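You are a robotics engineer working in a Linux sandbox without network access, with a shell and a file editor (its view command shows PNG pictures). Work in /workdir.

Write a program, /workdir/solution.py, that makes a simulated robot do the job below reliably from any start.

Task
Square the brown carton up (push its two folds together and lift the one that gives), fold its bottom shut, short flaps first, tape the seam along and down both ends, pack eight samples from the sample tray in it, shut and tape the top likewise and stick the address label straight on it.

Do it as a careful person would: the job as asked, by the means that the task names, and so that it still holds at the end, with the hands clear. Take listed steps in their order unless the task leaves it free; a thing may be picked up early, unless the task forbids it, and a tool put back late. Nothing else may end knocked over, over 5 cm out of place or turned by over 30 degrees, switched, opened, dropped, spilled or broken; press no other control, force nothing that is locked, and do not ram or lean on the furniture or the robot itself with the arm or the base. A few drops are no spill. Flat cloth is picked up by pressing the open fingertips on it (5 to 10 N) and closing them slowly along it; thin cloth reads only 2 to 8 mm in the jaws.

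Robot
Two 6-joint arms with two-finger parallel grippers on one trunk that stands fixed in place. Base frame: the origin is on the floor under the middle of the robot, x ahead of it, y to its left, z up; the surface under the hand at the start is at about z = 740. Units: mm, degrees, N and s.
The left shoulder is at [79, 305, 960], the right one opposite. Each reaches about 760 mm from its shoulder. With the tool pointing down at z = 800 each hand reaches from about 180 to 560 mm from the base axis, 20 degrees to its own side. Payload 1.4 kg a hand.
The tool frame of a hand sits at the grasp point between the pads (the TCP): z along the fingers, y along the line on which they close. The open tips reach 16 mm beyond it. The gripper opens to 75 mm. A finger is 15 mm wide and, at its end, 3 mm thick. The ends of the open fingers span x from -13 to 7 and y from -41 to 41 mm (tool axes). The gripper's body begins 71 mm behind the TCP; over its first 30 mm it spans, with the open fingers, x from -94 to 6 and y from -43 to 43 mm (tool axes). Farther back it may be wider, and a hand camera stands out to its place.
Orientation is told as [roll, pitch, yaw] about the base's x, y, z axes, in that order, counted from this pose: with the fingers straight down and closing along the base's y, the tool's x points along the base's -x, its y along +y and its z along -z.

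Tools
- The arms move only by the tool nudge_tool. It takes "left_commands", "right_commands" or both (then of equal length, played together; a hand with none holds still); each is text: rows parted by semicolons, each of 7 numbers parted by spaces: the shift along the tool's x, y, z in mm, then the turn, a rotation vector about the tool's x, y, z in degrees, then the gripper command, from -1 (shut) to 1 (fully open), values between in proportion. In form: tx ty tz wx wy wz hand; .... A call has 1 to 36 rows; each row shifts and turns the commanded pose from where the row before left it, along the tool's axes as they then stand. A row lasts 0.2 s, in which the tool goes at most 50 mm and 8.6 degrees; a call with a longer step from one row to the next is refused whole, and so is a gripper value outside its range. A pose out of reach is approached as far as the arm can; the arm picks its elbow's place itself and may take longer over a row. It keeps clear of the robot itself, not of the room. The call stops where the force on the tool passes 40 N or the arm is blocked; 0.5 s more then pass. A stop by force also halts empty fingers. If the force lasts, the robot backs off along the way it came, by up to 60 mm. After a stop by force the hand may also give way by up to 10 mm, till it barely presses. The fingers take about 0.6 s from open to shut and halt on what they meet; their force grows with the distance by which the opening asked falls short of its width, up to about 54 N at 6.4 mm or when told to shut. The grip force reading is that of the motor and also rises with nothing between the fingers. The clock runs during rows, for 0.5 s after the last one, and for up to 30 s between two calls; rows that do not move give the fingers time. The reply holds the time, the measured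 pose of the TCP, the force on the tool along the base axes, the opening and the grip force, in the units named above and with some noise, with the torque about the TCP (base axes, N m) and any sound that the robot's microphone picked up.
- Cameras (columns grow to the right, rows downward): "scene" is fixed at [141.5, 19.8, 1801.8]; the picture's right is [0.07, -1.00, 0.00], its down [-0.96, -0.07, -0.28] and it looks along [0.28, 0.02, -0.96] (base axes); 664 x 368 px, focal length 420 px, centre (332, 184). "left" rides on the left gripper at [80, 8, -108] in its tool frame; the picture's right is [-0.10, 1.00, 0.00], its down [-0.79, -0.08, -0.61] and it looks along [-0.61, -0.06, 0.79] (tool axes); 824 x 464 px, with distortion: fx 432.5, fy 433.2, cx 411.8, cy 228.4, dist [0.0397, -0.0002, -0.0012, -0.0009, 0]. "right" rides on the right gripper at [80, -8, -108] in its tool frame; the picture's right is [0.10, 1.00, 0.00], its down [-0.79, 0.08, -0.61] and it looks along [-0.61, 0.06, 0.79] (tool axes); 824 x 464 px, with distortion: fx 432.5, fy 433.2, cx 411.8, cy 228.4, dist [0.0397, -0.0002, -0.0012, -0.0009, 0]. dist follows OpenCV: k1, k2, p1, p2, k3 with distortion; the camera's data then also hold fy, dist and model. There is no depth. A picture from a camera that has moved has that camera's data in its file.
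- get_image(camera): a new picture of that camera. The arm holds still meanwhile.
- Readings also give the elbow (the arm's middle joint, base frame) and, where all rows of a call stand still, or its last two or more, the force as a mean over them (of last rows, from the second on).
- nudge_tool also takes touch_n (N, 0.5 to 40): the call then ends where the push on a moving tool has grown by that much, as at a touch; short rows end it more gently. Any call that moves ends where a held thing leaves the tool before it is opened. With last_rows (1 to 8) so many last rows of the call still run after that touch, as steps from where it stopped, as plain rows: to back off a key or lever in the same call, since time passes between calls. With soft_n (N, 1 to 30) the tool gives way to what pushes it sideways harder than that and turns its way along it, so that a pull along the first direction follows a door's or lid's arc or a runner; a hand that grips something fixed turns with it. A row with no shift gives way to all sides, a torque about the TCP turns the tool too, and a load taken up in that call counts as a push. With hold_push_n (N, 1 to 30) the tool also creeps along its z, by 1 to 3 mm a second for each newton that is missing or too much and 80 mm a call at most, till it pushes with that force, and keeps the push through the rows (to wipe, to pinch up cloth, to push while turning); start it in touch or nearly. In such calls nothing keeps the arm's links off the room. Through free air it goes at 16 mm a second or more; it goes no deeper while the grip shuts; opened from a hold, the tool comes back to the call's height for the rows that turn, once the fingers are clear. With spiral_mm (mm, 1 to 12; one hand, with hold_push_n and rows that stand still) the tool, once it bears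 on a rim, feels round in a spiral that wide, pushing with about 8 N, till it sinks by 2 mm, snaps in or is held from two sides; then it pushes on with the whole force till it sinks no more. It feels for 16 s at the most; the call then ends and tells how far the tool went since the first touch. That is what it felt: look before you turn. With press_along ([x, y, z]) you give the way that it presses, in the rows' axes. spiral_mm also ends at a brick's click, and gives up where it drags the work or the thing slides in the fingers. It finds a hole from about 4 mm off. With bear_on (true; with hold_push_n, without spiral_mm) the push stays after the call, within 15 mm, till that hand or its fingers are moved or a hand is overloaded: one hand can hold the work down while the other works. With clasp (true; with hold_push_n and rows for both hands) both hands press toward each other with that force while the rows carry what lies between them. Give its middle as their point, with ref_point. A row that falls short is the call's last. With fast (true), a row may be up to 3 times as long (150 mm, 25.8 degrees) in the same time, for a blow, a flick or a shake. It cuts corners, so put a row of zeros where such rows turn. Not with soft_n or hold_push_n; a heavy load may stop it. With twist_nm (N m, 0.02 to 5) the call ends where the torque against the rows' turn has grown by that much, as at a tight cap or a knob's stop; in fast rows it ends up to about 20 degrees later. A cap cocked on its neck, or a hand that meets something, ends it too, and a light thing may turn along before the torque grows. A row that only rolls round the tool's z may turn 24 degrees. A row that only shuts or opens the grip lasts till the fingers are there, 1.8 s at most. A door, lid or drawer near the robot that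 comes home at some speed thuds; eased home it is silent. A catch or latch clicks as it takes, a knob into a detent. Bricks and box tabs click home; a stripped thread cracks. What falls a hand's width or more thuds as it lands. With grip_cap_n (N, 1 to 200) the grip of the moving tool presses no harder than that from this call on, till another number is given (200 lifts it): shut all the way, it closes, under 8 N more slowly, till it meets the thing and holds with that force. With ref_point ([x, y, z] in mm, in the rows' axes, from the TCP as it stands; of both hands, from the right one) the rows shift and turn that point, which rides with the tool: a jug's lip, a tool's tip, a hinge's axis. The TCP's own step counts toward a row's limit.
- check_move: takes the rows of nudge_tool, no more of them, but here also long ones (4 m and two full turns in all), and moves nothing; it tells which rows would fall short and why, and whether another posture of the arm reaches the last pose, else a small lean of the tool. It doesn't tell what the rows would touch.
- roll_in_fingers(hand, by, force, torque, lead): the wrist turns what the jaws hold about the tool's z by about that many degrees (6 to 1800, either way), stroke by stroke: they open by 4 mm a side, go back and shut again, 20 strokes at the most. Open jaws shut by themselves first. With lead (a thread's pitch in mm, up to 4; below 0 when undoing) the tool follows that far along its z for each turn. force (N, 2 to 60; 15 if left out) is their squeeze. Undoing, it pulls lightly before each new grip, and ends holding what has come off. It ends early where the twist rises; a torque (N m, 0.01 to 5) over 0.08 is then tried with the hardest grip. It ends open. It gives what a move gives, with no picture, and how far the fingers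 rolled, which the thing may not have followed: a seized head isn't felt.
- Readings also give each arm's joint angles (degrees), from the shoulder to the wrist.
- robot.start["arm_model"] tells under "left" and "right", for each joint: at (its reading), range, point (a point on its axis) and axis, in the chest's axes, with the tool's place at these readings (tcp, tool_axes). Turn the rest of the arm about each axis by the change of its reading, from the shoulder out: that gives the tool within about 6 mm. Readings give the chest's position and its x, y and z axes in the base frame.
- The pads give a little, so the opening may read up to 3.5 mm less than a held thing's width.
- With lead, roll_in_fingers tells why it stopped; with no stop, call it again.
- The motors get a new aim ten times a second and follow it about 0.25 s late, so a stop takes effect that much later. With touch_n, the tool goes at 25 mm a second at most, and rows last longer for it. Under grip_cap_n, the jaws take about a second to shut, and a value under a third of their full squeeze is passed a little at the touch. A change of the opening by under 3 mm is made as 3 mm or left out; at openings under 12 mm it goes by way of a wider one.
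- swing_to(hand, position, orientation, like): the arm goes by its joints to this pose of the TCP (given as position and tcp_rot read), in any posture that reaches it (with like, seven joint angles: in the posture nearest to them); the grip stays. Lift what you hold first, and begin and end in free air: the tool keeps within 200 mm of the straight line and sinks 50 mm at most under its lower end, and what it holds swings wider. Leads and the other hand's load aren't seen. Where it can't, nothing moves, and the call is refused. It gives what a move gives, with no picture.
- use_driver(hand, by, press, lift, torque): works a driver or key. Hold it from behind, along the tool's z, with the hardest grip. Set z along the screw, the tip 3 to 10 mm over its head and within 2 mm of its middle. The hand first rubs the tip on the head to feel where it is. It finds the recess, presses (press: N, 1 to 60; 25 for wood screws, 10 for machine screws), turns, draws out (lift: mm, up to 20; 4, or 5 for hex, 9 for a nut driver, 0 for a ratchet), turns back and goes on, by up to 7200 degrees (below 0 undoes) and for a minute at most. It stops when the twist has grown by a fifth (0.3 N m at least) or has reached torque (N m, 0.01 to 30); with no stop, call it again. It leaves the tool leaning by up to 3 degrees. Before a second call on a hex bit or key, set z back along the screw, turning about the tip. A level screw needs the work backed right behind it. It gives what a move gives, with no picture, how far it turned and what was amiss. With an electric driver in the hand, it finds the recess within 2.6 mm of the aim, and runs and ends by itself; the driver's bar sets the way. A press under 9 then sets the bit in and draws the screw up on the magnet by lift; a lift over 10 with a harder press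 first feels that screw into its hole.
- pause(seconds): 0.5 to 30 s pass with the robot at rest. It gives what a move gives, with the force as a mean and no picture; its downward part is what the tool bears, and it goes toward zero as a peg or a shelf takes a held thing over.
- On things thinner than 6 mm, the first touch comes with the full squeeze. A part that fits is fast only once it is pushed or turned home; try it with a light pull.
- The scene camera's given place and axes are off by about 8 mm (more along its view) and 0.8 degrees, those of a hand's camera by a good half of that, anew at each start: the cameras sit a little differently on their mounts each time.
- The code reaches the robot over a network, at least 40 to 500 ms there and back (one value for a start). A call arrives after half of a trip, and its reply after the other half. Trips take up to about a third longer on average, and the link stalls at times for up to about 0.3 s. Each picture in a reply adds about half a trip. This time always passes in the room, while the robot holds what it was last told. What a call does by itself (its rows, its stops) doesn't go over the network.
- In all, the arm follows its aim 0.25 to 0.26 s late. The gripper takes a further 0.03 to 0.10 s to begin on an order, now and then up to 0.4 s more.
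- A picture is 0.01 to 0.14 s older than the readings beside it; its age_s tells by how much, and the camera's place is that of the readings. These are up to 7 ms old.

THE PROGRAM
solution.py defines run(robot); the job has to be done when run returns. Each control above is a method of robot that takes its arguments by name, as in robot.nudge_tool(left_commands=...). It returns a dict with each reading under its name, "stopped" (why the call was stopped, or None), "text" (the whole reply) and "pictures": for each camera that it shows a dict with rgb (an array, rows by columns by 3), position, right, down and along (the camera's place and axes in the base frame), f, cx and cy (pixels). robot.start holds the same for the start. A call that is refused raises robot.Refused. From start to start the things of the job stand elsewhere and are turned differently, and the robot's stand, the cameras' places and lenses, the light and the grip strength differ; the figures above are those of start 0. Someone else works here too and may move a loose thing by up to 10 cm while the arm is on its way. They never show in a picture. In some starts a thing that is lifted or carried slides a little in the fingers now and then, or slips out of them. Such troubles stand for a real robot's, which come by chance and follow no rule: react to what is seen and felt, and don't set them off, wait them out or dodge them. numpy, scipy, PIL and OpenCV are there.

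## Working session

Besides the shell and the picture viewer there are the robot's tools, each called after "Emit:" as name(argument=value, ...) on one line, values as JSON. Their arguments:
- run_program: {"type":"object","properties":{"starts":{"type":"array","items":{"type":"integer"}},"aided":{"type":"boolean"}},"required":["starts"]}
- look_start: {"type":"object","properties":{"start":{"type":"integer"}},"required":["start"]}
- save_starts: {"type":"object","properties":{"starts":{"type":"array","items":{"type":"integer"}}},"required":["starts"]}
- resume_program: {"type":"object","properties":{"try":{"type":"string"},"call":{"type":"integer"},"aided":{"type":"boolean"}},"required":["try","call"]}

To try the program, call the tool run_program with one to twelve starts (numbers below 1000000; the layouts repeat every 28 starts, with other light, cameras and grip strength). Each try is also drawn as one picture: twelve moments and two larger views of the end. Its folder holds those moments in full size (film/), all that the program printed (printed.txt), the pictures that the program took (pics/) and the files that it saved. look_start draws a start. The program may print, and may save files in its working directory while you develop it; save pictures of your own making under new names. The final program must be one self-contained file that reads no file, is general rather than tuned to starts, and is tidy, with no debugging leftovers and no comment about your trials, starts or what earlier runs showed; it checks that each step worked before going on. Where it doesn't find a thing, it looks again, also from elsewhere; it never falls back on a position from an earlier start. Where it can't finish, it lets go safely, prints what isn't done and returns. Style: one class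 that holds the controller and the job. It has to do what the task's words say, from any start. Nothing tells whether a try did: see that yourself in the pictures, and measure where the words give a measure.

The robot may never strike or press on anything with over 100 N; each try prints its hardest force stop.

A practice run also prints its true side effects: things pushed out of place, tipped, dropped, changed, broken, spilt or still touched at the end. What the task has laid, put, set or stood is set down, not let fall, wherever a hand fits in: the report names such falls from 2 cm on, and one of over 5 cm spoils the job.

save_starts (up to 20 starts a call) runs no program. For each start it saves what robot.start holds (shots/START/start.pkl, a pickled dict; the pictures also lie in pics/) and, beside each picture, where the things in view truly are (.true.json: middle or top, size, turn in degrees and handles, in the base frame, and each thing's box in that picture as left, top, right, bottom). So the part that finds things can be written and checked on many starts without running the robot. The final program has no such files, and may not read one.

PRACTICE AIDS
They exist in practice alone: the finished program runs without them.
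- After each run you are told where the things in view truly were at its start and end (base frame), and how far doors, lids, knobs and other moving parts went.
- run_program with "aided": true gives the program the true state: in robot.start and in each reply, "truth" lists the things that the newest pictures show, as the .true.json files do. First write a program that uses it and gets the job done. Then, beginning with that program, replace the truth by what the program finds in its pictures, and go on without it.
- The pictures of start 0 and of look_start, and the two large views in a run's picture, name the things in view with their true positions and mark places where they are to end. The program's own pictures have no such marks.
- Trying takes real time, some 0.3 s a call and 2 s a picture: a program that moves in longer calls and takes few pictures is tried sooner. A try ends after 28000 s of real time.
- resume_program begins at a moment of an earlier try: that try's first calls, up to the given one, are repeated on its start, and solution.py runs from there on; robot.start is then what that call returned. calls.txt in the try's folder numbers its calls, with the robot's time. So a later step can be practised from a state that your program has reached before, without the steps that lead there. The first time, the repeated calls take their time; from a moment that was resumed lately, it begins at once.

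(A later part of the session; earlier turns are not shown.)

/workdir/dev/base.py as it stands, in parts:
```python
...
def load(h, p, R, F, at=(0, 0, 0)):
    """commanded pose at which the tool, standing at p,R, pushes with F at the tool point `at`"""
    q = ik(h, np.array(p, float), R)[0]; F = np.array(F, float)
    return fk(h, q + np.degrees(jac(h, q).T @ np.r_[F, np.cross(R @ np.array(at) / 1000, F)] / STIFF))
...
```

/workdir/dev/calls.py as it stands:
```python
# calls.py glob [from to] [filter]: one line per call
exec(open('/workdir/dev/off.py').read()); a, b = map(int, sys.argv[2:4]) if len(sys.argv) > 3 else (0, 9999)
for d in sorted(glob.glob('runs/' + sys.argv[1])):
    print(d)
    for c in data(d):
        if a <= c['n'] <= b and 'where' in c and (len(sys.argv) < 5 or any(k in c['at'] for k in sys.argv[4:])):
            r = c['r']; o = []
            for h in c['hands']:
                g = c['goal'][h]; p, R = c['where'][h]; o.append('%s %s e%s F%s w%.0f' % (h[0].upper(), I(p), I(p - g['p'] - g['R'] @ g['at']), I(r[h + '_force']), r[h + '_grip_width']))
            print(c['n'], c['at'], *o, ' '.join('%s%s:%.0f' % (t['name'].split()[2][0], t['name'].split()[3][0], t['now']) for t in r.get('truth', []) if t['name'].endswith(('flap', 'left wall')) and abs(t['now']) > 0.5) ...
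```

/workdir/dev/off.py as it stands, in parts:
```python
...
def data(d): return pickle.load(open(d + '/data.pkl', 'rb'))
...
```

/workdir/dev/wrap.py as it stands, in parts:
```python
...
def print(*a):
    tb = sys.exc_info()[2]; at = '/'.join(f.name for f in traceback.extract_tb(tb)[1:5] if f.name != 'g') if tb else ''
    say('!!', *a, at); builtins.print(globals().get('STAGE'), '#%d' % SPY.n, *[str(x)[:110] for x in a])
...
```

Emit:
run_program(starts=[56,59,63,64,66,69,75,78,79,83], aided=true)

```text
start 56: the program ran to its end; ended at 1331 s after 517 calls; force stops 0; side effects: none; picture: runs/091_start56/film.png
truly, at the start (base frame, mm): brown carton middle [400.0, 99.0, 742.0], turned -90.0 degrees; sample middle [437.0, 299.0, 768.0], turned 90.0 degrees; brown carton inside top [350.0, 99.0, 818.0], turned -90.0 degrees; sample middle [360.0, 287.0, 768.0], turned 104.0 degrees; sample middle [424.0, 382.0, 768.0], turned 97.0 degrees; sample middle [501.0, 395.0, 768.0], turned 108.0 degrees; sample middle [591.0, 324.0, 768.0], turned 87.0 degrees; sample middle [578.0, 407.0, 768.0], turned 94.0 degrees; sample middle [347.0, 370.0, 768.0], turned 111.0 degrees; sample middle [514.0, 312.0, 768.0], turned 101.0 degrees; address label middle [426.0, -384.0, 820.0], turned -92.0 degrees; brown carton back bottom flap middle [306.0, -51.0, 751.0], turned to 0.0 degrees (shut 90.0, open 0.0); brown carton front bottom flap middle [306.0, 99.0, 742.0], turned to 0.0 degrees (shut 90.0, open 0.0); brown carton left bottom flap middle [310.0, 134.0, 748.0], turned to 0.0 degrees (shut 90.0, open 0.0); brown carton back wall middle [400.0, -51.0, 751.0], turned to 178.0 degrees (shut 90.0, open 0.0); brown carton left wall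 middle [400.0, 134.0, 748.0], turned to 2.0 degrees (shut 90.0, open 0.0)
truly, at the end (base frame, mm): brown carton middle [395.0, 39.0, 797.0], turned 17.0 degrees; address label middle [427.0, -63.0, 855.0], turned -74.0 degrees; brown carton left top flap middle [346.0, -56.0, 849.0], turned to 90.0 degrees (shut 90.0, open 0.0); brown carton front top flap middle [406.0, 2.0, 853.0], turned to 90.3 degrees (shut 90.0, open 0.0); brown carton back top flap middle [427.0, -72.0, 853.0], turned to 90.3 degrees (shut 90.0, open 0.0); brown carton left wall middle [310.0, -67.0, 797.0], turned to 90.4 degrees (shut 90.0, open 0.0); brown carton back wall middle [438.0, -108.0, 797.0], turned to 89.6 degrees (shut 90.0, open 0.0); brown carton right top flap middle [487.0, -13.0, 849.0], turned to 90.0 degrees (shut 90.0, open 0.0); red tape gun middle [419.0, -237.0, 774.0], turned -2.0 degrees; brown carton front bottom flap middle [406.0, 2.0, 742.0], turned to 90.0 degrees (shut 90.0, open 0.0); brown carton right wall middle [524.0, -2.0, 797.0], turned to 90.4 degrees (shut 90.0, open 0.0); tape gun tray middle [424.0, -311.0, 746.0], turned -92.0 degrees; label feeder middle [452.0, -385.0, 782.0], turned -92.0 degrees; sample tray middle [469.0, 347.0, 746.0], turned 99.0 degrees
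truly, parts that move: brown carton back bottom flap turns from 90 (shut) to 0 (open) degrees: 0 at the start, 0 to 90.3 on the way, 90 at the end; brown carton front bottom flap turns from 90 (shut) to 0 (open) degrees: 0 at the start, -12.2 to 90.3 on the way, 90 at the end; brown carton left bottom flap turns from 90 (shut) to 0 (open) degrees: 0 at the start, 0 to 141.1 on the way, 89.7 at the end; brown carton back wall turns from 90 (shut) to 0 (open) degrees: 178 at the start, 45 to 178 on the way, 89.6 at the end; brown carton left wall turns from 90 (shut) to 0 (open) degrees: 2 at the start, 2 to 105.6 on the way, 90.4 at the end; brown carton left top flap turns from 90 (shut) to 0 (open) degrees: 0 at the start, 0 to 136.3 on the way, 90 at the end; brown carton front top flap turns from 90 (shut) to 0 (open) degrees: 0 at the start, -13.4 to 90.3 on the way, 90.3 at the end; brown carton right top flap turns from 90 (shut) to 0 (open) degrees: -0 at the start, -0 to 136.3 on the way, 90 at the end
16 #304 Mishap: the sample is not where it was
27 #517 done

start 59: the program ran to its end; ended at 1310 s after 488 calls; force stops 0; side effects: none; picture: runs/091_start59/film.png
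truly, at the start (base frame, mm): sample middle [479.0, 507.0, 768.0], turned -112.0 degrees; brown carton inside top [398.0, 177.0, 818.0], turned -118.0 degrees; sample middle [383.0, 443.0, 768.0], turned -94.0 degrees; sample middle [327.0, 543.0, 768.0], turned -115.0 degrees; sample middle [459.0, 425.0, 768.0], turned -105.0 degrees; sample middle [403.0, 525.0, 768.0], turned -101.0 degrees; sample middle [307.0, 462.0, 768.0], turned -108.0 degrees; sample middle [535.0, 407.0, 768.0], turned -91.0 degrees; sample middle [555.0, 489.0, 768.0], turned -98.0 degrees; address label middle [435.0, -364.0, 820.0], turned -90.0 degrees; brown carton back bottom flap middle [290.0, 65.0, 751.0], turned to 0.0 degrees (shut 90.0, open 0.0); brown carton right bottom flap middle [277.0, 32.0, 744.0], turned to -0.0 degrees (shut 90.0, open 0.0); brown carton back wall middle [373.0, 21.0, 751.0], turned to 178.0 degrees (shut 90.0, open 0.0); brown carton front bottom flap middle [359.0, 197.0, 742.0], turned to 0.0 degrees (shut 90.0, open 0.0); brown carton back top flap middle [456.0, -22.0, 751.0], turned to 0.0 degrees (shut 90.0, open 0.0); brown carton left bottom flap middle [379.0, 227.0, 748.0], turned to 0.0 degrees (shut 90.0, open 0.0)
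truly, at the end (base frame, mm): brown carton middle [401.0, 57.0, 797.0], turned 21.0 degrees; address label middle [438.0, -47.0, 855.0], turned -70.0 degrees; brown carton left top flap middle [360.0, -42.0, 849.0], turned to 89.9 degrees (shut 90.0, open 0.0); brown carton front top flap middle [415.0, 21.0, 853.0], turned to 90.0 degrees (shut 90.0, open 0.0); brown carton left wall middle [324.0, -55.0, 797.0], turned to 90.0 degrees (shut 90.0, open 0.0); brown carton back top flap middle [442.0, -51.0, 853.0], turned to 90.2 degrees (shut 90.0, open 0.0); brown carton back wall middle [456.0, -87.0, 797.0], turned to 90.0 degrees (shut 90.0, open 0.0); brown carton right top flap middle [497.0, 12.0, 849.0], turned to 89.9 degrees (shut 90.0, open 0.0); red tape gun middle [436.0, -216.0, 774.0], turned 1.0 degrees; brown carton front bottom flap middle [415.0, 21.0, 742.0], turned to 90.0 degrees (shut 90.0, open 0.0); brown carton back bottom flap middle [442.0, -51.0, 742.0], turned to 90.0 degrees (shut 90.0, open 0.0); tape gun tray middle [430.0, -291.0, 746.0], turned -90.0 degrees; brown carton right wall middle [533.0, 25.0, 797.0], turned to 90.0 degrees (shut 90.0, open 0.0); label feeder middle [461.0, -364.0, 782.0], turned -90.0 degrees; sample tray middle [431.0, 475.0, 746.0], turned -103.0 degrees
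truly, parts that move: brown carton back bottom flap turns from 90 (shut) to 0 (open) degrees: 0 at the start, 0 to 90.3 on the way, 90 at the end; brown carton right bottom flap turns from 90 (shut) to 0 (open) degrees: -0 at the start, -0 to 140.4 on the way, 89.7 at the end; brown carton back wall turns from 90 (shut) to 0 (open) degrees: 178 at the start, 45 to 178 on the way, 90 at the end; brown carton front bottom flap turns from 90 (shut) to 0 (open) degrees: 0 at the start, -10.9 to 90.3 on the way, 90 at the end; brown carton back top flap turns from 90 (shut) to 0 (open) degrees: 0 at the start, -0.2 to 90.3 on the way, 90.2 at the end; brown carton left bottom flap turns from 90 (shut) to 0 (open) degrees: 0 at the start, 0 to 141 on the way, 89.7 at the end; brown carton left wall turns from 90 (shut) to 0 (open) degrees: 2 at the start, 2 to 105.3 on the way, 90 at the end; brown carton left top flap turns from 90 (shut) to 0 (open) degrees: 0 at the start, 0 to 136.3 on the way, 89.9 at the end
27 #488 done

start 63: the program ran to its end; ended at 1418 s after 563 calls; force stops 0; side effects: none; picture: runs/091_start63/film.png
truly, at the start (base frame, mm): brown carton middle [296.0, 117.0, 742.0], turned -92.0 degrees; sample middle [356.0, 474.0, 768.0], turned -102.0 degrees; brown carton inside top [246.0, 119.0, 818.0], turned -92.0 degrees; sample middle [507.0, 437.0, 768.0], turned -99.0 degrees; sample middle [487.0, 356.0, 768.0], turned -92.0 degrees; sample middle [336.0, 393.0, 768.0], turned -95.0 degrees; sample middle [412.0, 374.0, 768.0], turned -106.0 degrees; sample middle [432.0, 456.0, 768.0], turned -113.0 degrees; sample middle [280.0, 493.0, 768.0], turned -116.0 degrees; sample middle [260.0, 412.0, 768.0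], turned -109.0 degrees; address label middle [385.0, -414.0, 820.0], turned -90.0 degrees; brown carton back wall middle [289.0, -33.0, 751.0], turned to 178.0 degrees (shut 90.0, open 0.0); brown carton back bottom flap middle [195.0, -29.0, 751.0], turned to 0.0 degrees (shut 90.0, open 0.0); brown carton left wall middle [297.0, 152.0, 748.0], turned to 2.0 degrees (shut 90.0, open 0.0); brown carton front bottom flap middle [202.0, 121.0, 742.0], turned to 0.0 degrees (shut 90.0, open 0.0); brown carton back top flap middle [383.0, -37.0, 751.0], turned to 0.0 degrees (shut 90.0, open 0.0)
truly, at the end (base frame, mm): brown carton middle [393.0, 35.0, 797.0], turned 17.0 degrees; address label middle [424.0, -72.0, 855.0], turned -74.0 degrees; brown carton left top flap middle [344.0, -60.0, 849.0], turned to 90.0 degrees (shut 90.0, open 0.0); brown carton front top flap middle [404.0, -2.0, 853.0], turned to 90.3 degrees (shut 90.0, open 0.0); brown carton back top flap middle [425.0, -76.0, 853.0], turned to 90.3 degrees (shut 90.0, open 0.0); brown carton left wall middle [308.0, -71.0, 797.0], turned to 90.3 degrees (shut 90.0, open 0.0); brown carton back wall middle [436.0, -112.0, 797.0], turned to 89.7 degrees (shut 90.0, open 0.0); red tape gun middle [372.0, -269.0, 774.0], turned 0.0 degrees; brown carton right top flap middle [485.0, -17.0, 849.0], turned to 90.0 degrees (shut 90.0, open 0.0); brown carton front bottom flap middle [404.0, -2.0, 742.0], turned to 90.0 degrees (shut 90.0, open 0.0); brown carton right wall middle [522.0, -7.0, 797.0], turned to 90.3 degrees (shut 90.0, open 0.0); tape gun tray middle [380.0, -341.0, 746.0], turned -90.0 degrees; label feeder middle [411.0, -414.0, 782.0], turned -90.0 degrees; sample tray middle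 [384.0, 424.0, 746.0], turned -104.0 degrees
truly, parts that move: brown carton back wall turns from 90 (shut) to 0 (open) degrees: 178 at the start, 45 to 178 on the way, 89.7 at the end; brown carton back bottom flap turns from 90 (shut) to 0 (open) degrees: 0 at the start, -0.2 to 90.3 on the way, 90 at the end; brown carton left wall turns from 90 (shut) to 0 (open) degrees: 2 at the start, 2 to 106.6 on the way, 90.3 at the end; brown carton front bottom flap turns from 90 (shut) to 0 (open) degrees: 0 at the start, -9.9 to 90.3 on the way, 90 at the end; brown carton back top flap turns from 90 (shut) to 0 (open) degrees: 0 at the start, -0.4 to 90.3 on the way, 90.3 at the end; brown carton left top flap turns from 90 (shut) to 0 (open) degrees: 0 at the start, 0 to 136.3 on the way, 90 at the end; brown carton front top flap turns from 90 (shut) to 0 (open) degrees: 0 at the start, -16 to 90.3 on the way, 90.3 at the end; brown carton right top flap turns from 90 (shut) to 0 (open) degrees: -0 at the start, -0 to 135.1 on the way, 90 at the end
10 #239 Mishap: stopped in row 7 (left hand): the held thing left the tool; the commanded pose is now the measured one
25 #470 Mishap: stopped in row 8 (right hand): the held thing left the tool; the commanded pose is now the measured on
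27 #563 done

start 64: the program ran to its end; ended at 1337 s after 486 calls; force stops 0; side effects: none; picture: runs/091_start64/film.png
truly, at the start (base frame, mm): brown carton middle [405.0, -64.0, 742.0], turned -103.0 degrees; sample middle [462.0, 144.0, 768.0], turned -11.0 degrees; brown carton inside top [357.0, -53.0, 818.0], turned -103.0 degrees; sample middle [457.0, 378.0, 768.0], turned 6.0 degrees; sample middle [541.0, 380.0, 768.0], turned 13.0 degrees; sample middle [546.0, 146.0, 768.0], turned -4.0 degrees; sample middle [460.0, 222.0, 768.0], turned 3.0 degrees; sample middle [459.0, 300.0, 768.0], turned -8.0 degrees; sample middle [542.0, 302.0, 768.0], turned -1.0 degrees; sample middle [544.0, 224.0, 768.0], turned 10.0 degrees; address label middle [435.0, -564.0, 820.0], turned -90.0 degrees; brown carton left bottom flap middle [325.0, -10.0, 748.0], turned to 0.0 degrees (shut 90.0, open 0.0); brown carton front bottom flap middle [314.0, -43.0, 742.0], turned to 0.0 degrees (shut 90.0, open 0.0); brown carton left wall middle [413.0, -30.0, 748.0], turned to 2.0 degrees (shut 90.0, open 0.0); brown carton back bottom flap middle [281.0, -190.0, 751.0], turned to 0.0 degrees (shut 90.0, open 0.0); brown carton back wall middle [372.0, -210.0, 751.0], turned to 178.0 degrees (shut 90.0, open 0.0)
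truly, at the end (base frame, mm): brown carton middle [397.0, 32.0, 797.0], turned 16.0 degrees; address label middle [432.0, -71.0, 855.0], turned -74.0 degrees; brown carton left top flap middle [346.0, -63.0, 849.0], turned to 90.0 degrees (shut 90.0, open 0.0); brown carton front top flap middle [407.0, -5.0, 853.0], turned to 90.3 degrees (shut 90.0, open 0.0); brown carton back top flap middle [427.0, -79.0, 853.0], turned to 90.3 degrees (shut 90.0, open 0.0); brown carton left wall middle [310.0, -73.0, 797.0], turned to 90.6 degrees (shut 90.0, open 0.0); brown carton back wall middle [438.0, -116.0, 797.0], turned to 89.4 degrees (shut 90.0, open 0.0); brown carton right top flap middle [488.0, -21.0, 849.0], turned to 90.0 degrees (shut 90.0, open 0.0); brown carton front bottom flap middle [407.0, -5.0, 742.0], turned to 90.0 degrees (shut 90.0, open 0.0); brown carton back bottom flap middle [427.0, -79.0, 742.0], turned to 90.0 degrees (shut 90.0, open 0.0); brown carton right wall middle [525.0, -11.0, 797.0], turned to 90.6 degrees (shut 90.0, open 0.0); sample tray middle [501.0, 262.0, 746.0], turned 1.0 degrees; red tape gun middle [427.0, -423.0, 774.0], turned 0.0 degrees; tape gun tray middle [430.0, -491.0, 746.0], turned -90.0 degrees
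truly, parts that move: brown carton left bottom flap turns from 90 (shut) to 0 (open) degrees: 0 at the start, 0 to 139.8 on the way, 89.7 at the end; brown carton front bottom flap turns from 90 (shut) to 0 (open) degrees: 0 at the start, -4.5 to 90.3 on the way, 90 at the end; brown carton left wall turns from 90 (shut) to 0 (open) degrees: 2 at the start, 2 to 135 on the way, 90.6 at the end; brown carton back bottom flap turns from 90 (shut) to 0 (open) degrees: 0 at the start, -0.3 to 90.3 on the way, 90 at the end; brown carton back wall turns from 90 (shut) to 0 (open) degrees: 178 at the start, 45 to 178 on the way, 89.4 at the end; brown carton back top flap turns from 90 (shut) to 0 (open) degrees: 0 at the start, 0 to 90.3 on the way, 90.3 at the end; brown carton front top flap turns from 90 (shut) to 0 (open) degrees: 0 at the start, -17 to 90.3 on the way, 90.3 at the end; brown carton left top flap turns from 90 (shut) to 0 (open) degrees: 0 at the start, -1.5 to 136.3 on the way, 90 at the end
27 #486 done

start 66: the program ran to its end; ended at 1389 s after 532 calls; force stops 0; side effects: none; picture: runs/091_start66/film.png
truly, at the start (base frame, mm): brown carton middle [399.0, 94.0, 742.0], turned -106.0 degrees; sample middle [477.0, 411.0, 768.0], turned 82.0 degrees; brown carton inside top [351.0, 108.0, 818.0], turned -106.0 degrees; sample middle [377.0, 353.0, 768.0], turned 64.0 degrees; sample middle [303.0, 376.0, 768.0], turned 78.0 degrees; sample middle [551.0, 388.0, 768.0], turned 68.0 degrees; sample middle [452.0, 330.0, 768.0], turned 75.0 degrees; sample middle [526.0, 307.0, 768.0], turned 61.0 degrees; sample middle [328.0, 457.0, 768.0], turned 85.0 degrees; sample middle [402.0, 434.0, 768.0], turned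 71.0 degrees; address label middle [435.0, -464.0, 820.0], turned -90.0 degrees; brown carton back bottom flap middle [268.0, -25.0, 751.0], turned to 0.0 degrees (shut 90.0, open 0.0); brown carton front bottom flap middle [309.0, 120.0, 742.0], turned to 0.0 degrees (shut 90.0, open 0.0); brown carton back wall middle [359.0, -50.0, 751.0], turned to 178.0 degrees (shut 90.0, open 0.0); brown carton left bottom flap middle [322.0, 152.0, 748.0], turned to 0.0 degrees (shut 90.0, open 0.0); sample tray middle [427.0, 382.0, 746.0], turned 73.0 degrees
truly, at the end (base frame, mm): brown carton middle [398.0, 34.0, 797.0], turned 17.0 degrees; address label middle [430.0, -69.0, 855.0], turned -74.0 degrees; brown carton left top flap middle [348.0, -61.0, 849.0], turned to 90.0 degrees (shut 90.0, open 0.0); brown carton front top flap middle [409.0, -2.0, 853.0], turned to 90.3 degrees (shut 90.0, open 0.0); brown carton back top flap middle [429.0, -77.0, 853.0], turned to 90.3 degrees (shut 90.0, open 0.0); brown carton left wall middle [312.0, -72.0, 797.0], turned to 90.6 degrees (shut 90.0, open 0.0); brown carton back wall middle [440.0, -113.0, 797.0], turned to 89.4 degrees (shut 90.0, open 0.0); brown carton right top flap middle [489.0, -18.0, 849.0], turned to 90.0 degrees (shut 90.0, open 0.0); brown carton front bottom flap middle [409.0, -2.0, 742.0], turned to 90.0 degrees (shut 90.0, open 0.0); red tape gun middle [425.0, -317.0, 774.0], turned 0.0 degrees; brown carton right wall middle [526.0, -7.0, 797.0], turned to 90.6 degrees (shut 90.0, open 0.0); tape gun tray middle [430.0, -391.0, 746.0], turned -90.0 degrees; sample tray middle [427.0, 382.0, 746.0], turned 73.0 degrees; label feeder middle [461.0, -464.0, 782.0], turned -90.0 degrees
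truly, parts that move: brown carton back bottom flap turns from 90 (shut) to 0 (open) degrees: 0 at the start, -0.1 to 90.3 on the way, 90 at the end; brown carton front bottom flap turns from 90 (shut) to 0 (open) degrees: 0 at the start, -11.2 to 90.3 on the way, 90 at the end; brown carton back wall turns from 90 (shut) to 0 (open) degrees: 178 at the start, 45 to 178 on the way, 89.4 at the end; brown carton left bottom flap turns from 90 (shut) to 0 (open) degrees: 0 at the start, 0 to 141.5 on the way, 89.7 at the end; brown carton left wall turns from 90 (shut) to 0 (open) degrees: 2 at the start, 2 to 104 on the way, 90.6 at the end; brown carton left top flap turns from 90 (shut) to 0 (open) degrees: 0 at the start, 0 to 136.3 on the way, 90 at the end; brown carton front top flap turns from 90 (shut) to 0 (open) degrees: 0 at the start, -1.4 to 90.3 on the way, 90.3 at the end; brown carton back top flap turns from 90 (shut) to 0 (open) degrees: 0 at the start, -0.8 to 90.3 on the way, 90.3 at the end
25 #425 Mishap: the gun is not where it was
27 #532 done

start 69: the program ran to its end; ended at 1410 s after 555 calls; force stops 0; side effects: none; picture: runs/091_start69/film.png
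truly, at the start (base frame, mm): brown carton middle [494.0, 110.0, 742.0], turned -95.0 degrees; sample middle [567.0, 499.0, 768.0], turned -62.0 degrees; brown carton inside top [445.0, 114.0, 818.0], turned -95.0 degrees; sample middle [351.0, 410.0, 768.0], turned -79.0 degrees; sample middle [527.0, 392.0, 768.0], turned -69.0 degrees; sample middle [423.0, 440.0, 768.0], turned -65.0 degrees; sample middle [455.0, 362.0, 768.0], turned -58.0 degrees; sample middle [383.0, 332.0, 768.0], turned -72.0 degrees; sample middle [495.0, 469.0, 768.0], turned -76.0 degrees; sample middle [599.0, 422.0, 768.0], turned -55.0 degrees; address label middle [485.0, -414.0, 820.0], turned -90.0 degrees; brown carton back bottom flap middle [389.0, -32.0, 751.0], turned to 0.0 degrees (shut 90.0, open 0.0); brown carton front bottom flap middle [401.0, 118.0, 742.0], turned to 0.0 degrees (shut 90.0, open 0.0); brown carton left bottom flap middle [407.0, 152.0, 748.0], turned to 0.0 degrees (shut 90.0, open 0.0); brown carton back wall middle [482.0, -39.0, 751.0], turned to 178.0 degrees (shut 90.0, open 0.0); brown carton left wall middle [497.0, 145.0, 748.0], turned to 2.0 degrees (shut 90.0, open 0.0)
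truly, at the end (base frame, mm): brown carton middle [394.0, 42.0, 797.0], turned 17.0 degrees; address label middle [426.0, -63.0, 855.0], turned -74.0 degrees; brown carton left top flap middle [347.0, -54.0, 849.0], turned to 90.0 degrees (shut 90.0, open 0.0); brown carton front top flap middle [406.0, 5.0, 853.0], turned to 90.3 degrees (shut 90.0, open 0.0); brown carton back top flap middle [428.0, -69.0, 853.0], turned to 90.3 degrees (shut 90.0, open 0.0); brown carton left wall middle [310.0, -65.0, 797.0], turned to 90.3 degrees (shut 90.0, open 0.0); brown carton back wall middle [439.0, -105.0, 797.0], turned to 89.7 degrees (shut 90.0, open 0.0); brown carton right top flap middle [487.0, -10.0, 849.0], turned to 90.0 degrees (shut 90.0, open 0.0); brown carton front bottom flap middle [406.0, 5.0, 742.0], turned to 90.0 degrees (shut 90.0, open 0.0); brown carton right wall middle [524.0, 1.0, 797.0], turned to 90.3 degrees (shut 90.0, open 0.0); red tape gun middle [480.0, -268.0, 774.0], turned 0.0 degrees; tape gun tray middle [480.0, -341.0, 746.0], turned -90.0 degrees; label feeder middle [511.0, -414.0, 782.0], turned -90.0 degrees; sample tray middle [475.0, 416.0, 746.0], turned -67.0 degrees
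truly, parts that move: brown carton back bottom flap turns from 90 (shut) to 0 (open) degrees: 0 at the start, 0 to 90.3 on the way, 90 at the end; brown carton front bottom flap turns from 90 (shut) to 0 (open) degrees: 0 at the start, -5.2 to 90.3 on the way, 90 at the end; brown carton left bottom flap turns from 90 (shut) to 0 (open) degrees: 0 at the start, 0 to 140.6 on the way, 89.7 at the end; brown carton back wall turns from 90 (shut) to 0 (open) degrees: 178 at the start, 45 to 178 on the way, 89.7 at the end; brown carton left wall turns from 90 (shut) to 0 (open) degrees: 2 at the start, 2 to 107 on the way, 90.3 at the end; brown carton right wall turns from 90 (shut) to 0 (open) degrees: 2 at the start, 2 to 135 on the way, 90.3 at the end; brown carton left top flap turns from 90 (shut) to 0 (open) degrees: 0 at the start, 0 to 136.3 on the way, 90 at the end; brown carton right top flap turns from 90 (shut) to 0 (open) degrees: -0 at the start, -0 to 135 on the way, 90 at the end
10 #232 Mishap: stopped in row 5 (left hand): the held thing left the tool; the commanded pose is now the measured one
17 #356 Mishap: stopped in row 5 (left hand): the held thing left the tool; the commanded pose is now the measured one
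27 #555 done

start 75: the program ran to its end; ended at 1331 s after 519 calls; force stops 0; side effects: none; picture: runs/091_start75/film.png
truly, at the start (base frame, mm): brown carton middle [500.0, 149.0, 742.0], turned -90.0 degrees; sample middle [486.0, 441.0, 768.0], turned -88.0 degrees; brown carton inside top [450.0, 149.0, 818.0], turned -90.0 degrees; sample middle [486.0, 357.0, 768.0], turned -81.0 degrees; sample middle [408.0, 357.0, 768.0], turned -95.0 degrees; sample middle [642.0, 357.0, 768.0], turned -78.0 degrees; sample middle [564.0, 441.0, 768.0], turned -99.0 degrees; sample middle [408.0, 441.0, 768.0], turned -102.0 degrees; sample middle [564.0, 357.0, 768.0], turned -92.0 degrees; sample middle [642.0, 441.0, 768.0], turned -85.0 degrees; address label middle [535.0, -364.0, 820.0], turned -90.0 degrees; brown carton back bottom flap middle [406.0, -1.0, 751.0], turned to 0.0 degrees (shut 90.0, open 0.0); brown carton right bottom flap middle [410.0, -36.0, 744.0], turned to -0.0 degrees (shut 90.0, open 0.0); brown carton front bottom flap middle [406.0, 149.0, 742.0], turned to 0.0 degrees (shut 90.0, open 0.0); brown carton left bottom flap middle [410.0, 184.0, 748.0], turned to 0.0 degrees (shut 90.0, open 0.0); brown carton back wall middle [500.0, -1.0, 751.0], turned to 178.0 degrees (shut 90.0, open 0.0)
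truly, at the end (base frame, mm): brown carton middle [407.0, 55.0, 797.0], turned 20.0 degrees; address label middle [445.0, -46.0, 855.0], turned -71.0 degrees; brown carton left top flap middle [363.0, -43.0, 849.0], turned to 90.0 degrees (shut 90.0, open 0.0); brown carton front top flap middle [420.0, 19.0, 853.0], turned to 90.1 degrees (shut 90.0, open 0.0); brown carton left wall middle [327.0, -55.0, 797.0], turned to 90.6 degrees (shut 90.0, open 0.0); brown carton back top flap middle [444.0, -54.0, 853.0], turned to 90.3 degrees (shut 90.0, open 0.0); brown carton back wall middle [457.0, -90.0, 797.0], turned to 89.4 degrees (shut 90.0, open 0.0); brown carton right top flap middle [501.0, 7.0, 849.0], turned to 90.0 degrees (shut 90.0, open 0.0); brown carton front bottom flap middle [420.0, 19.0, 742.0], turned to 90.0 degrees (shut 90.0, open 0.0); brown carton right wall middle [537.0, 20.0, 797.0], turned to 90.6 degrees (shut 90.0, open 0.0); red tape gun middle [528.0, -220.0, 774.0], turned 0.0 degrees; tape gun tray middle [530.0, -291.0, 746.0], turned -90.0 degrees; label feeder middle [561.0, -364.0, 782.0], turned -90.0 degrees; sample tray middle [525.0, 399.0, 746.0], turned -90.0 degrees
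truly, parts that move: brown carton back bottom flap turns from 90 (shut) to 0 (open) degrees: 0 at the start, 0 to 90.3 on the way, 90 at the end; brown carton right bottom flap turns from 90 (shut) to 0 (open) degrees: -0 at the start, -0 to 141.5 on the way, 89.7 at the end; brown carton front bottom flap turns from 90 (shut) to 0 (open) degrees: 0 at the start, -10.9 to 90.3 on the way, 90 at the end; brown carton left bottom flap turns from 90 (shut) to 0 (open) degrees: 0 at the start, 0 to 140.8 on the way, 89.7 at the end; brown carton back wall turns from 90 (shut) to 0 (open) degrees: 178 at the start, 45 to 178 on the way, 89.4 at the end; brown carton left wall turns from 90 (shut) to 0 (open) degrees: 2 at the start, 2 to 103.4 on the way, 90.6 at the end; brown carton left top flap turns from 90 (shut) to 0 (open) degrees: 0 at the start, 0 to 136.3 on the way, 90 at the end; brown carton front top flap turns from 90 (shut) to 0 (open) degrees: 0 at the start, -8.7 to 90.2 on the way, 90.1 at the end
11 #245 Mishap: the fingers missed the sample
27 #519 done

start 78: the program ran to its end; ended at 1400 s after 551 calls; force stops 0; side effects: none; picture: runs/091_start78/film.png
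truly, at the start (base frame, mm): brown carton middle [409.0, 0.0, 742.0], turned -80.0 degrees; sample middle [466.0, 299.0, 768.0], turned -114.0 degrees; brown carton inside top [360.0, -8.0, 818.0], turned -80.0 degrees; sample middle [294.0, 258.0, 768.0], turned -110.0 degrees; sample middle [390.0, 319.0, 768.0], turned -103.0 degrees; sample middle [315.0, 339.0, 768.0], turned -117.0 degrees; sample middle [369.0, 238.0, 768.0], turned -96.0 degrees; sample middle [520.0, 198.0, 768.0], turned -93.0 degrees; sample middle [444.0, 218.0, 768.0], turned -107.0 degrees; sample middle [541.0, 279.0, 768.0], turned -100.0 degrees; address label middle [385.0, -514.0, 820.0], turned -90.0 degrees; brown carton front bottom flap middle [316.0, -16.0, 742.0], turned to 0.0 degrees (shut 90.0, open 0.0); brown carton left bottom flap middle [314.0, 20.0, 748.0], turned to 0.0 degrees (shut 90.0, open 0.0); brown carton back bottom flap middle [342.0, -163.0, 751.0], turned to 0.0 degrees (shut 90.0, open 0.0); sample tray middle [417.0, 269.0, 746.0], turned -105.0 degrees; brown carton left wall middle [403.0, 35.0, 748.0], turned to 2.0 degrees (shut 90.0, open 0.0)
truly, at the end (base frame, mm): brown carton middle [408.0, 35.0, 797.0], turned 16.0 degrees; address label middle [439.0, -69.0, 855.0], turned -74.0 degrees; brown carton left top flap middle [359.0, -60.0, 849.0], turned to 90.0 degrees (shut 90.0, open 0.0); brown carton front top flap middle [419.0, -2.0, 853.0], turned to 90.3 degrees (shut 90.0, open 0.0); brown carton back top flap middle [439.0, -76.0, 853.0], turned to 90.3 degrees (shut 90.0, open 0.0); brown carton left wall middle [322.0, -70.0, 797.0], turned to 90.6 degrees (shut 90.0, open 0.0); brown carton back wall middle [450.0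, -113.0, 797.0], turned to 89.4 degrees (shut 90.0, open 0.0); brown carton right top flap middle [500.0, -18.0, 849.0], turned to 90.0 degrees (shut 90.0, open 0.0); brown carton front bottom flap middle [419.0, -2.0, 742.0], turned to 90.0 degrees (shut 90.0, open 0.0); red tape gun middle [367.0, -370.0, 774.0], turned 0.0 degrees; sample tray middle [417.0, 269.0, 746.0], turned -105.0 degrees; brown carton right wall middle [537.0, -8.0, 797.0], turned to 90.6 degrees (shut 90.0, open 0.0); tape gun tray middle [380.0, -441.0, 746.0], turned -90.0 degrees; label feeder middle [411.0, -514.0, 782.0], turned -90.0 degrees
truly, parts that move: brown carton front bottom flap turns from 90 (shut) to 0 (open) degrees: 0 at the start, -10.2 to 90.3 on the way, 90 at the end; brown carton left bottom flap turns from 90 (shut) to 0 (open) degrees: 0 at the start, 0 to 139.9 on the way, 89.7 at the end; brown carton back bottom flap turns from 90 (shut) to 0 (open) degrees: 0 at the start, -0.2 to 90.3 on the way, 90 at the end; brown carton left wall turns from 90 (shut) to 0 (open) degrees: 2 at the start, 2 to 104.5 on the way, 90.6 at the end; brown carton back wall turns from 90 (shut) to 0 (open) degrees: 178 at the start, 45 to 178 on the way, 89.4 at the end; brown carton right top flap turns from 90 (shut) to 0 (open) degrees: -0 at the start, -0.3 to 135.3 on the way, 90 at the end; brown carton back top flap turns from 90 (shut) to 0 (open) degrees: 0 at the start, -0.1 to 90.3 on the way, 90.3 at the end; brown carton right wall turns from 90 (shut) to 0 (open) degrees: 2 at the start, 2 to 135 on the way, 90.6 at the end
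1 #88 Mishap: the carton does not stay square
27 #551 done

start 79: the program ran to its end; ended at 1311 s after 517 calls; force stops 0; side effects: none; picture: runs/091_start79/film.png
truly, at the start (base frame, mm): brown carton middle [455.0, 94.0, 742.0], turned -97.0 degrees; sample middle [535.0, 439.0, 768.0], turned -23.0 degrees; brown carton inside top [406.0, 101.0, 818.0], turned -97.0 degrees; sample middle [429.0, 396.0, 768.0], turned -19.0 degrees; sample middle [479.0, 293.0, 768.0], turned -26.0 degrees; sample middle [564.0, 512.0, 768.0], turned -9.0 degrees; sample middle [485.0, 542.0, 768.0], turned -16.0 degrees; sample middle [507.0, 366.0, 768.0], turned -12.0 degrees; sample middle [401.0, 324.0, 768.0], turned -33.0 degrees; sample middle [457.0, 469.0, 768.0], turned -30.0 degrees; address label middle [485.0, -414.0, 820.0], turned -90.0 degrees; brown carton back bottom flap middle [342.0, -42.0, 751.0], turned to 0.0 degrees (shut 90.0, open 0.0); brown carton front bottom flap middle [362.0, 106.0, 742.0], turned to 0.0 degrees (shut 90.0, open 0.0); brown carton left bottom flap middle [370.0, 141.0, 748.0], turned to 0.0 degrees (shut 90.0, open 0.0); brown carton back wall middle [435.0, -54.0, 751.0], turned to 178.0 degrees (shut 90.0, open 0.0); brown carton left wall middle [460.0, 129.0, 748.0], turned to 2.0 degrees (shut 90.0, open 0.0)
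truly, at the end (base frame, mm): brown carton middle [391.0, 33.0, 797.0], turned 18.0 degrees; address label middle [423.0, -70.0, 855.0], turned -72.0 degrees; brown carton left top flap middle [343.0, -63.0, 849.0], turned to 90.0 degrees (shut 90.0, open 0.0); brown carton front top flap middle [402.0, -3.0, 853.0], turned to 90.3 degrees (shut 90.0, open 0.0); brown carton left wall middle [307.0, -74.0, 797.0], turned to 90.5 degrees (shut 90.0, open 0.0); brown carton back top flap middle [424.0, -77.0, 853.0], turned to 90.3 degrees (shut 90.0, open 0.0); brown carton back wall middle [436.0, -114.0, 797.0], turned to 89.5 degrees (shut 90.0, open 0.0); brown carton right top flap middle [483.0, -18.0, 849.0], turned to 90.0 degrees (shut 90.0, open 0.0); brown carton front bottom flap middle [402.0, -3.0, 742.0], turned to 90.0 degrees (shut 90.0, open 0.0); brown carton right wall middle [520.0, -7.0, 797.0], turned to 90.5 degrees (shut 90.0, open 0.0); red tape gun middle [474.0, -265.0, 774.0], turned 1.0 degrees; tape gun tray middle [480.0, -341.0, 746.0], turned -90.0 degrees; label feeder middle [511.0, -414.0, 782.0], turned -90.0 degrees; sample tray middle [482.0, 418.0, 746.0], turned -21.0 degrees
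truly, parts that move: brown carton back bottom flap turns from 90 (shut) to 0 (open) degrees: 0 at the start, 0 to 90.3 on the way, 90 at the end; brown carton front bottom flap turns from 90 (shut) to 0 (open) degrees: 0 at the start, -5.6 to 90.3 on the way, 90 at the end; brown carton left bottom flap turns from 90 (shut) to 0 (open) degrees: 0 at the start, 0 to 141.9 on the way, 89.7 at the end; brown carton back wall turns from 90 (shut) to 0 (open) degrees: 178 at the start, 45 to 178 on the way, 89.5 at the end; brown carton left wall turns from 90 (shut) to 0 (open) degrees: 2 at the start, 2 to 104.8 on the way, 90.5 at the end; brown carton left top flap turns from 90 (shut) to 0 (open) degrees: 0 at the start, 0 to 136.3 on the way, 90 at the end; brown carton right top flap turns from 90 (shut) to 0 (open) degrees: -0 at the start, -0 to 133.2 on the way, 90 at the end; brown carton back top flap turns from 90 (shut) to 0 (open) degrees: 0 at the start, -0.5 to 90.3 on the way, 90.3 at the end
16 #304 Mishap: the sample is not where it was
27 #517 done

start 83: the program ran to its end; ended at 1300 s after 521 calls; force stops 0; side effects: none; picture: runs/091_start83/film.png
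truly, at the start (base frame, mm): brown carton middle [365.0, 52.0, 742.0], turned -73.0 degrees; sample middle [472.0, 498.0, 768.0], turned -41.0 degrees; brown carton inside top [317.0, 38.0, 818.0], turned -73.0 degrees; sample middle [364.0, 274.0, 768.0], turned -51.0 degrees; sample middle [417.0, 443.0, 768.0], turned -55.0 degrees; sample middle [531.0, 438.0, 768.0], turned -34.0 degrees; sample middle [361.0, 389.0, 768.0], turned -44.0 degrees; sample middle [420.0, 329.0, 768.0], turned -37.0 degrees; sample middle [475.0, 383.0, 768.0], turned -48.0 degrees; sample middle [305.0, 334.0, 768.0], turned -58.0 degrees; address label middle [385.0, -464.0, 820.0], turned -90.0 degrees; brown carton front bottom flap middle [275.0, 25.0, 742.0], turned to 0.0 degrees (shut 90.0, open 0.0); brown carton left bottom flap middle [268.0, 60.0, 748.0], turned to 0.0 degrees (shut 90.0, open 0.0); brown carton left wall middle [355.0, 86.0, 748.0], turned to 2.0 degrees (shut 90.0, open 0.0); brown carton back bottom flap middle [318.0, -119.0, 751.0], turned to 0.0 degrees (shut 90.0, open 0.0); brown carton back wall middle [408.0, -92.0, 751.0], turned to 178.0 degrees (shut 90.0, open 0.0)
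truly, at the end (base frame, mm): brown carton middle [402.0, 25.0, 797.0], turned 16.0 degrees; address label middle [435.0, -82.0, 855.0], turned -75.0 degrees; brown carton left top flap middle [352.0, -69.0, 849.0], turned to 90.0 degrees (shut 90.0, open 0.0); brown carton front top flap middle [413.0, -12.0, 853.0], turned to 90.3 degrees (shut 90.0, open 0.0); brown carton back top flap middle [433.0, -86.0, 853.0], turned to 90.3 degrees (shut 90.0, open 0.0); brown carton left wall middle [315.0, -79.0, 797.0], turned to 90.3 degrees (shut 90.0, open 0.0); brown carton back wall middle [443.0, -123.0, 797.0], turned to 89.7 degrees (shut 90.0, open 0.0); brown carton right top flap middle [493.0, -29.0, 849.0], turned to 90.0 degrees (shut 90.0, open 0.0); red tape gun middle [376.0, -315.0, 774.0], turned -1.0 degrees; brown carton front bottom flap middle [413.0, -12.0, 742.0], turned to 90.0 degrees (shut 90.0, open 0.0); brown carton right wall middle [530.0, -19.0, 797.0], turned to 90.3 degrees (shut 90.0, open 0.0); tape gun tray middle [380.0, -391.0, 746.0], turned -90.0 degrees; label feeder middle [411.0, -464.0, 782.0], turned -90.0 degrees; sample tray middle [418.0, 386.0, 746.0], turned -46.0 degrees
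truly, parts that move: brown carton front bottom flap turns from 90 (shut) to 0 (open) degrees: 0 at the start, -11.9 to 90.3 on the way, 90 at the end; brown carton left bottom flap turns from 90 (shut) to 0 (open) degrees: 0 at the start, 0 to 140.6 on the way, 89.7 at the end; brown carton left wall turns from 90 (shut) to 0 (open) degrees: 2 at the start, 2 to 105 on the way, 90.3 at the end; brown carton back bottom flap turns from 90 (shut) to 0 (open) degrees: 0 at the start, -0.5 to 90.3 on the way, 90 at the end; brown carton back wall turns from 90 (shut) to 0 (open) degrees: 178 at the start, 45 to 178 on the way, 89.7 at the end; brown carton right top flap turns from 90 (shut) to 0 (open) degrees: -0 at the start, -0 to 134.9 on the way, 90 at the end; brown carton left top flap turns from 90 (shut) to 0 (open) degrees: 0 at the start, -1.4 to 136.3 on the way, 90 at the end; brown carton back top flap turns from 90 (shut) to 0 (open) degrees: 0 at the start, -0.6 to 90.3 on the way, 90.3 at the end
19 #350 Mishap: stopped in row 7 (left hand): the held thing left the tool; the commanded pose is now the measured one
27 #521 done
```

```bash
cd /workdir; for s in 56 59 63 64 66 69 75 78 79 83; do L=runs/091_start$s/log.txt; echo "-- $s  pitch: $(grep -E 'gun_pitch fit|pitch used' $L | sed -E 's/.*0,0,0,0 .*,([-0-9.]+) ([0-9.]+)/est \1(\2)/; s/ *pitch used [-0-9.]+//' | tr '\n' ' ') y: $(grep ' roll -95' $L | sed -E 's/.*roller [-0-9]+,([-0-9]+),.*/\1/' | tr '\n' ' ')"; grep -E "^   tape" $L | awk '{m=999; for(i=2;i<=NF;i++) if ($i!="|" && $i!="nan" && $i<m) m=$i; n=gsub(/nan/,"nan"); printf "tape min %s nan %s; ", m, n}'; grep "   count" $L | tr -d "'"; grep "   jars" $L | awk '{if (NF>=9) l=$0} END{if (l) print l}'; grep "   label" $L | tail -1; done
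```

```text
-- 56  pitch: est -0.5(0.77)  true -0.8 est 0.8(0.83)  true -0.7  y: -2 -2 
tape min 89 nan 1; tape min 110 nan 0;    count [1.00, 0.96, 0.90, 0.87, 0.77, 0.79, 0.79, 0.78]
   jars -78,34,770 -78,-30,770 -44,1,770 76,-29,770 77,32,770 43,3,770 -3,-33,767 -2,32,767
   label 1,-30,58 yaw -1.0 0 [854.0, 855.0]
-- 59  pitch: est 0.2(0.80)  true 0.5 est 1.2(0.85)  true -0.2  y: -1 4 
tape min 86 nan 0; tape min 92 nan 0;    count [1.00, 0.96, 0.96, 0.90, 0.81, 0.85, 0.87, 0.80]
   label -3,-34,58 yaw -1.0 0 [855.0, 855.0]
-- 63  pitch: est 0.6(0.85)  true 0.8 est 0.7(0.85)  true 0.8  y: 3 4 
tape min 75 nan 0; tape min 89 nan 0;    count [1.00, 1.00, 1.00, 0.92, 0.92, 0.88, 0.85, 0.85]
   jars -77,34,770 -81,-32,770 -44,3,770 80,-32,770 78,31,770 46,0,770 -1,-32,767 -3,31,767
   label -2,-35,58 yaw -1.0 0 [854.0, 855.0]
-- 64  pitch: est 1.2(0.81)  true -0.0 est 1.4(0.81)  true 0.4  y: -6 -3 
tape min 93 nan 0; tape min 107 nan 0;    count [1.00, 0.98, 0.96, 0.92, 0.90, 0.90, 0.88, 0.82]
   label 5,-32,58 yaw 0.0 0 [854.0, 855.0]
-- 66  pitch: est -0.4(0.85)  true 0.6 est 1.3(0.84)  true 0.3  y: 0 2 
tape min 85 nan 0; tape min 104 nan 0;    count [0.96, 0.96, 0.90, 0.88, 0.82, 0.75, 0.67, 0.70]
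   jars -74,34,770 -76,-30,770 -38,1,770 79,-32,770 79,31,770 42,5,770 -4,-32,767 -5,35,767
   label 0,-32,58 yaw -1.0 0 [854.0, 856.0]
-- 69  pitch: est 2.0(0.80)  true 0.3 est 0.8(0.85)  true 0.3  y: 2 1 
tape min 91 nan 1; tape min 92 nan 0;    count [1.00, 1.00, 0.96, 0.91, 0.89, 0.88, 0.84, 0.81]
   label 0,-33,58 yaw -1.0 0 [854.0, 856.0]
-- 75  pitch: est 1.0(0.87)  true 0.7 est 1.1(0.88)  true 0.9  y: 4 -1 
tape min 140 nan 0; tape min 126 nan 0;    count [1.00, 1.00, 0.97, 0.96, 0.91, 0.90, 0.87, 0.81, 0.34]
   jars -77,34,770 -76,-28,770 -40,4,770 78,-29,770 76,34,770 44,0,770 0,-35,767 0,33,767
   label 1,-31,58 yaw -1.0 0 [854.0, 855.0]
-- 78  pitch: est 1.4(0.86)  true 0.7 est 2.1(0.88)  true 0.3  y: 2 -5 
tape min 69 nan 0; tape min 91 nan 0;    count [1.00, 0.92, 0.88, 0.88, 0.88, 0.87, 0.83, 0.70]
   jars -77,34,770 -78,-29,770 -44,3,770 78,-30,770 77,31,770 44,1,770 -14,-34,767 -9,33,767
   label 1,-32,58 yaw 0.0 0 [854.0, 855.0]
-- 79  pitch: est 0.5(0.87)  true 0.4 est -0.1(0.86)  true 0.6  y: -1 5 
tape min 84 nan 1; tape min 102 nan 0;    count [1.00, 1.00, 0.94, 0.92, 0.90, 0.87, 0.86, 0.81]
   jars -78,32,770 -76,-34,770 -43,3,770 76,-29,770 74,34,770 42,-1,770 -3,-32,767 -3,34,767
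   label -1,-31,58 yaw 0.0 0 [854.0, 855.0]
-- 83  pitch: est 2.3(0.84)  true 1.6 est -0.8(0.84)  true -0.4  y: -2 6 
tape min 68 nan 0; tape min 74 nan 0;    count [1.00, 0.94, 0.94, 0.87, 0.83, 0.80, 0.77, 0.67]
   jars -79,33,770 -74,-31,770 -41,1,770 78,-32,770 81,33,770 43,4,770 -3,-32,767 -1,32,767
   label 2,-35,58 yaw -1.0 0 [854.0, 856.0]
```

```bash
cd /workdir && awk '/^== 25/,/^== 26/' runs/091_start63/log.txt | grep -v jars | cut -c1-200; python3 dev/calls.py 091_start63 467 474 | cut -c1-140; awk '/^== 25/,/^== 26/' runs/091_start66/log.txt | grep -v -E "jars| roll " | cut -c1-200; python3 - <<'E'
import pickle
for s,a,b in ((63,466,500),(66,420,452)):
    D=pickle.load(open(f'/workdir/runs/091_start{s}/data.pkl','rb')); last=None
    for d in D:
        if a<=d['n']<=b:
            g=[(t['centre'],t['yaw'],t.get('tilt')) for t in d['r'].get('truth',[]) if t['name']=='red tape gun']
            h=[l for l in d['r']['text'].splitlines() if l.startswith('heard')]
            if g and g!=last or h: print(s,d['n'],d['at'],g,h); last=g
E
```

```text
== 25 tape #454 t1181
#464 carton 415,-41,798 hd 16.3 cor 90.0 43,85,44,85 ok 0.86/3 | T ('393,35,797', 17.0) ft:42 lt:86 bt:40 lw:90 rt:86 fb:90 bb:90
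#467 take fit 374,-270,0 -1.1,-0.1,0.2 0.95
!! Mishap: stopped in row 8 (right hand): the held thing left the tool; the commanded pose is now the measured one tape/take_gun/take/move
#483 carton 414,-41,798 hd 16.5 cor 90.0 42,83,43,84 ok 0.92/3 | T ('393,35,797', 17.0) ft:42 lt:86 bt:40 lw:90 rt:86 fb:90 bb:90
#495 around {'gun': ['341,-289,-3'], 'label': ['381,-417,0']} None | T set()
#498 take fit 341,-289,-3 -1.0,1.0,0.2 0.96
#503 gun_pitch fit 0,0,0,0 0.3,-5.1,0.1,0.7 0.85
   pitch used 0.0 true 0.8
#508 roll 125,-8,68,-6,-1 rips 3 lag -9,12,14 F 7,-1,-2  T om 69 roller 116,14,6 c 393,35,17 90
#509 roll 72,12,60,-1,10 rips 4 lag -9,-1,-2 F -1,1,5  T om 61 roller 66,2,11 c 393,35,17 90
#512 roll -95,12,48,-1,10 rips 9 lag -10,0,-3 F 1,0,5  T om 50 roller -103,4,11 c 393,35,17 90
#515 roll -110,12,44,-1 rips 0 lag -3,0,1 F 0,-1,-3  T om 46 roller -116,8,15 c 393,35,17 90
#516 roll -124,-36,38,6,1 rips 1 lag 0,-5,2 F -7,2,-4  T om 39 roller -128,7,-31 c 393,35,17 90
#517 roll -125,-52,38,7,1 rips 2 lag 1,-6,2 F -7,3,-2  T om 39 roller -129,5,-48 c 393,35,17 90
#518 roll -125,-52,44,6,1 rips 2 lag 1,-6,1 F -5,0,-5  T om 44 roller -126,2,-48 c 393,35,17 90
#519 roll -125,-52,48,6,1 rips 2 lag 1,-5,1 F -5,-1,-5 snap T om 49 roller -127,2,-49 c 393,35,17 90
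#536 carton 414,-41,798 hd 16.5 cor 90.0 90,88,93,90 ok 0.88/3 | T ('393,35,797', 17.0) lt:90 ft:90 bt:90 lw:90 rt:90 fb:90
   tape 139 194 194 199 202 200 195 223 | 212 200 194 | 113 89 91
== 26 lay_label #538 t1358
runs/091_start63
468 take:678 R 318,-285,773 e-1,2,0 F0,0,1 w60 lw:90 lb:90 bb:90 lt:86 bt:40 fb:90 
469 jw:66 R 317,-286,773 e-1,2,0 F-1,-1,1 w22 lw:90 lb:90 bb:90 lt:86 bt:40 fb:90 
470 take:681 R 310,-287,859 e-8,1,-114 F1,0,-1 w0 bt:40 lt:86 lw:90 lb:90 bb:90 ft:42 stopped in row 8 (right hand): the held thing left the
471 back_off:703 L 360,298,983 e1,0,0 F0,0,1 w75 R 333,-285,866 e0,0,0 F1,0,0 w8 bt:40 lt:86 lw:90 lb:90 bb:90 ft:42 
472 park:663 L 360,298,983 e1,0,0 F0,0,-1 w75 bt:40 lt:86 lw:90 lb:90 bb:90 ft:42 
473 anchor:586 L 359,298,983 e0,0,-1 F1,-1,0 w75 bt:40 lt:86 lw:90 lb:90 bb:90 ft:42 
474 park:663 R 351,-302,978 e0,1,0 F0,1,0 w8 bt:40 lt:86 lw:90 ft:42 rt:86 lb:90 
== 25 tape #412 t1127
#422 carton 416,-37,798 hd 16.7 cor 90.0 42,83,46,85 ok 0.82/3 | T ('400,36,798', 17.0) ft:42 lt:87 bt:41 lw:91 rt:87 fb:90 bb:90 rb:90
#425 take fit 419,-320,0 11.1,-3.1,0.3 0.96
!! Mishap: the gun is not where it was tape/take_gun/take/expect
#438 carton 415,-38,798 hd 16.6 cor 90.0 42,82,45,82 ok 0.84/3 | T ('400,36,798', 17.0) ft:42 lt:87 bt:41 lw:91 rt:87 fb:90 bb:90 rb:90
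#450 around {'gun': ['430,-323,1'], 'label': ['428,-468,0']} None | T set()
#464 carton 414,-40,798 hd 16.6 cor 90.0 43,80,45,81 ok 0.82/3 | T ('398,35,798', 17.0) ft:42 lt:87 bt:41 lw:91 rt:87 fb:90 bb:90 rb:90
#467 take fit 430,-323,1 -0.3,0.8,0.3 0.94
#472 gun_pitch fit 0,0,0,0 0.5,-2.2,-0.2,1.3 0.84
   pitch used 0.0 true 0.3
#505 carton 413,-40,798 hd 16.6 cor 90.0 89,90,93,90 ok 0.78/3 | T ('398,35,797', 17.0) lt:90 ft:90 bt:90 lw:91 rt:90 fb:90
   tape 143 188 190 189 194 196 189 229 | 213 201 199 | 114 104 105
== 26 lay_label #507 t1326
63 466 take:674 [([376.0, -268.0, 774.0], 0.0, 0)] []
63 469 jw:66 [([376.0, -266.0, 774.0], 0.0, 0)] []
63 470 take:681 [([344.0, -287.0, 774.0], -3.0, 0)] []
63 500 jw:66 [([344.0, -288.0, 774.0], -2.0, 0)] []
66 420 view_carton:861 [([437.0, -320.0, 774.0], 0.0, 0)] []
```

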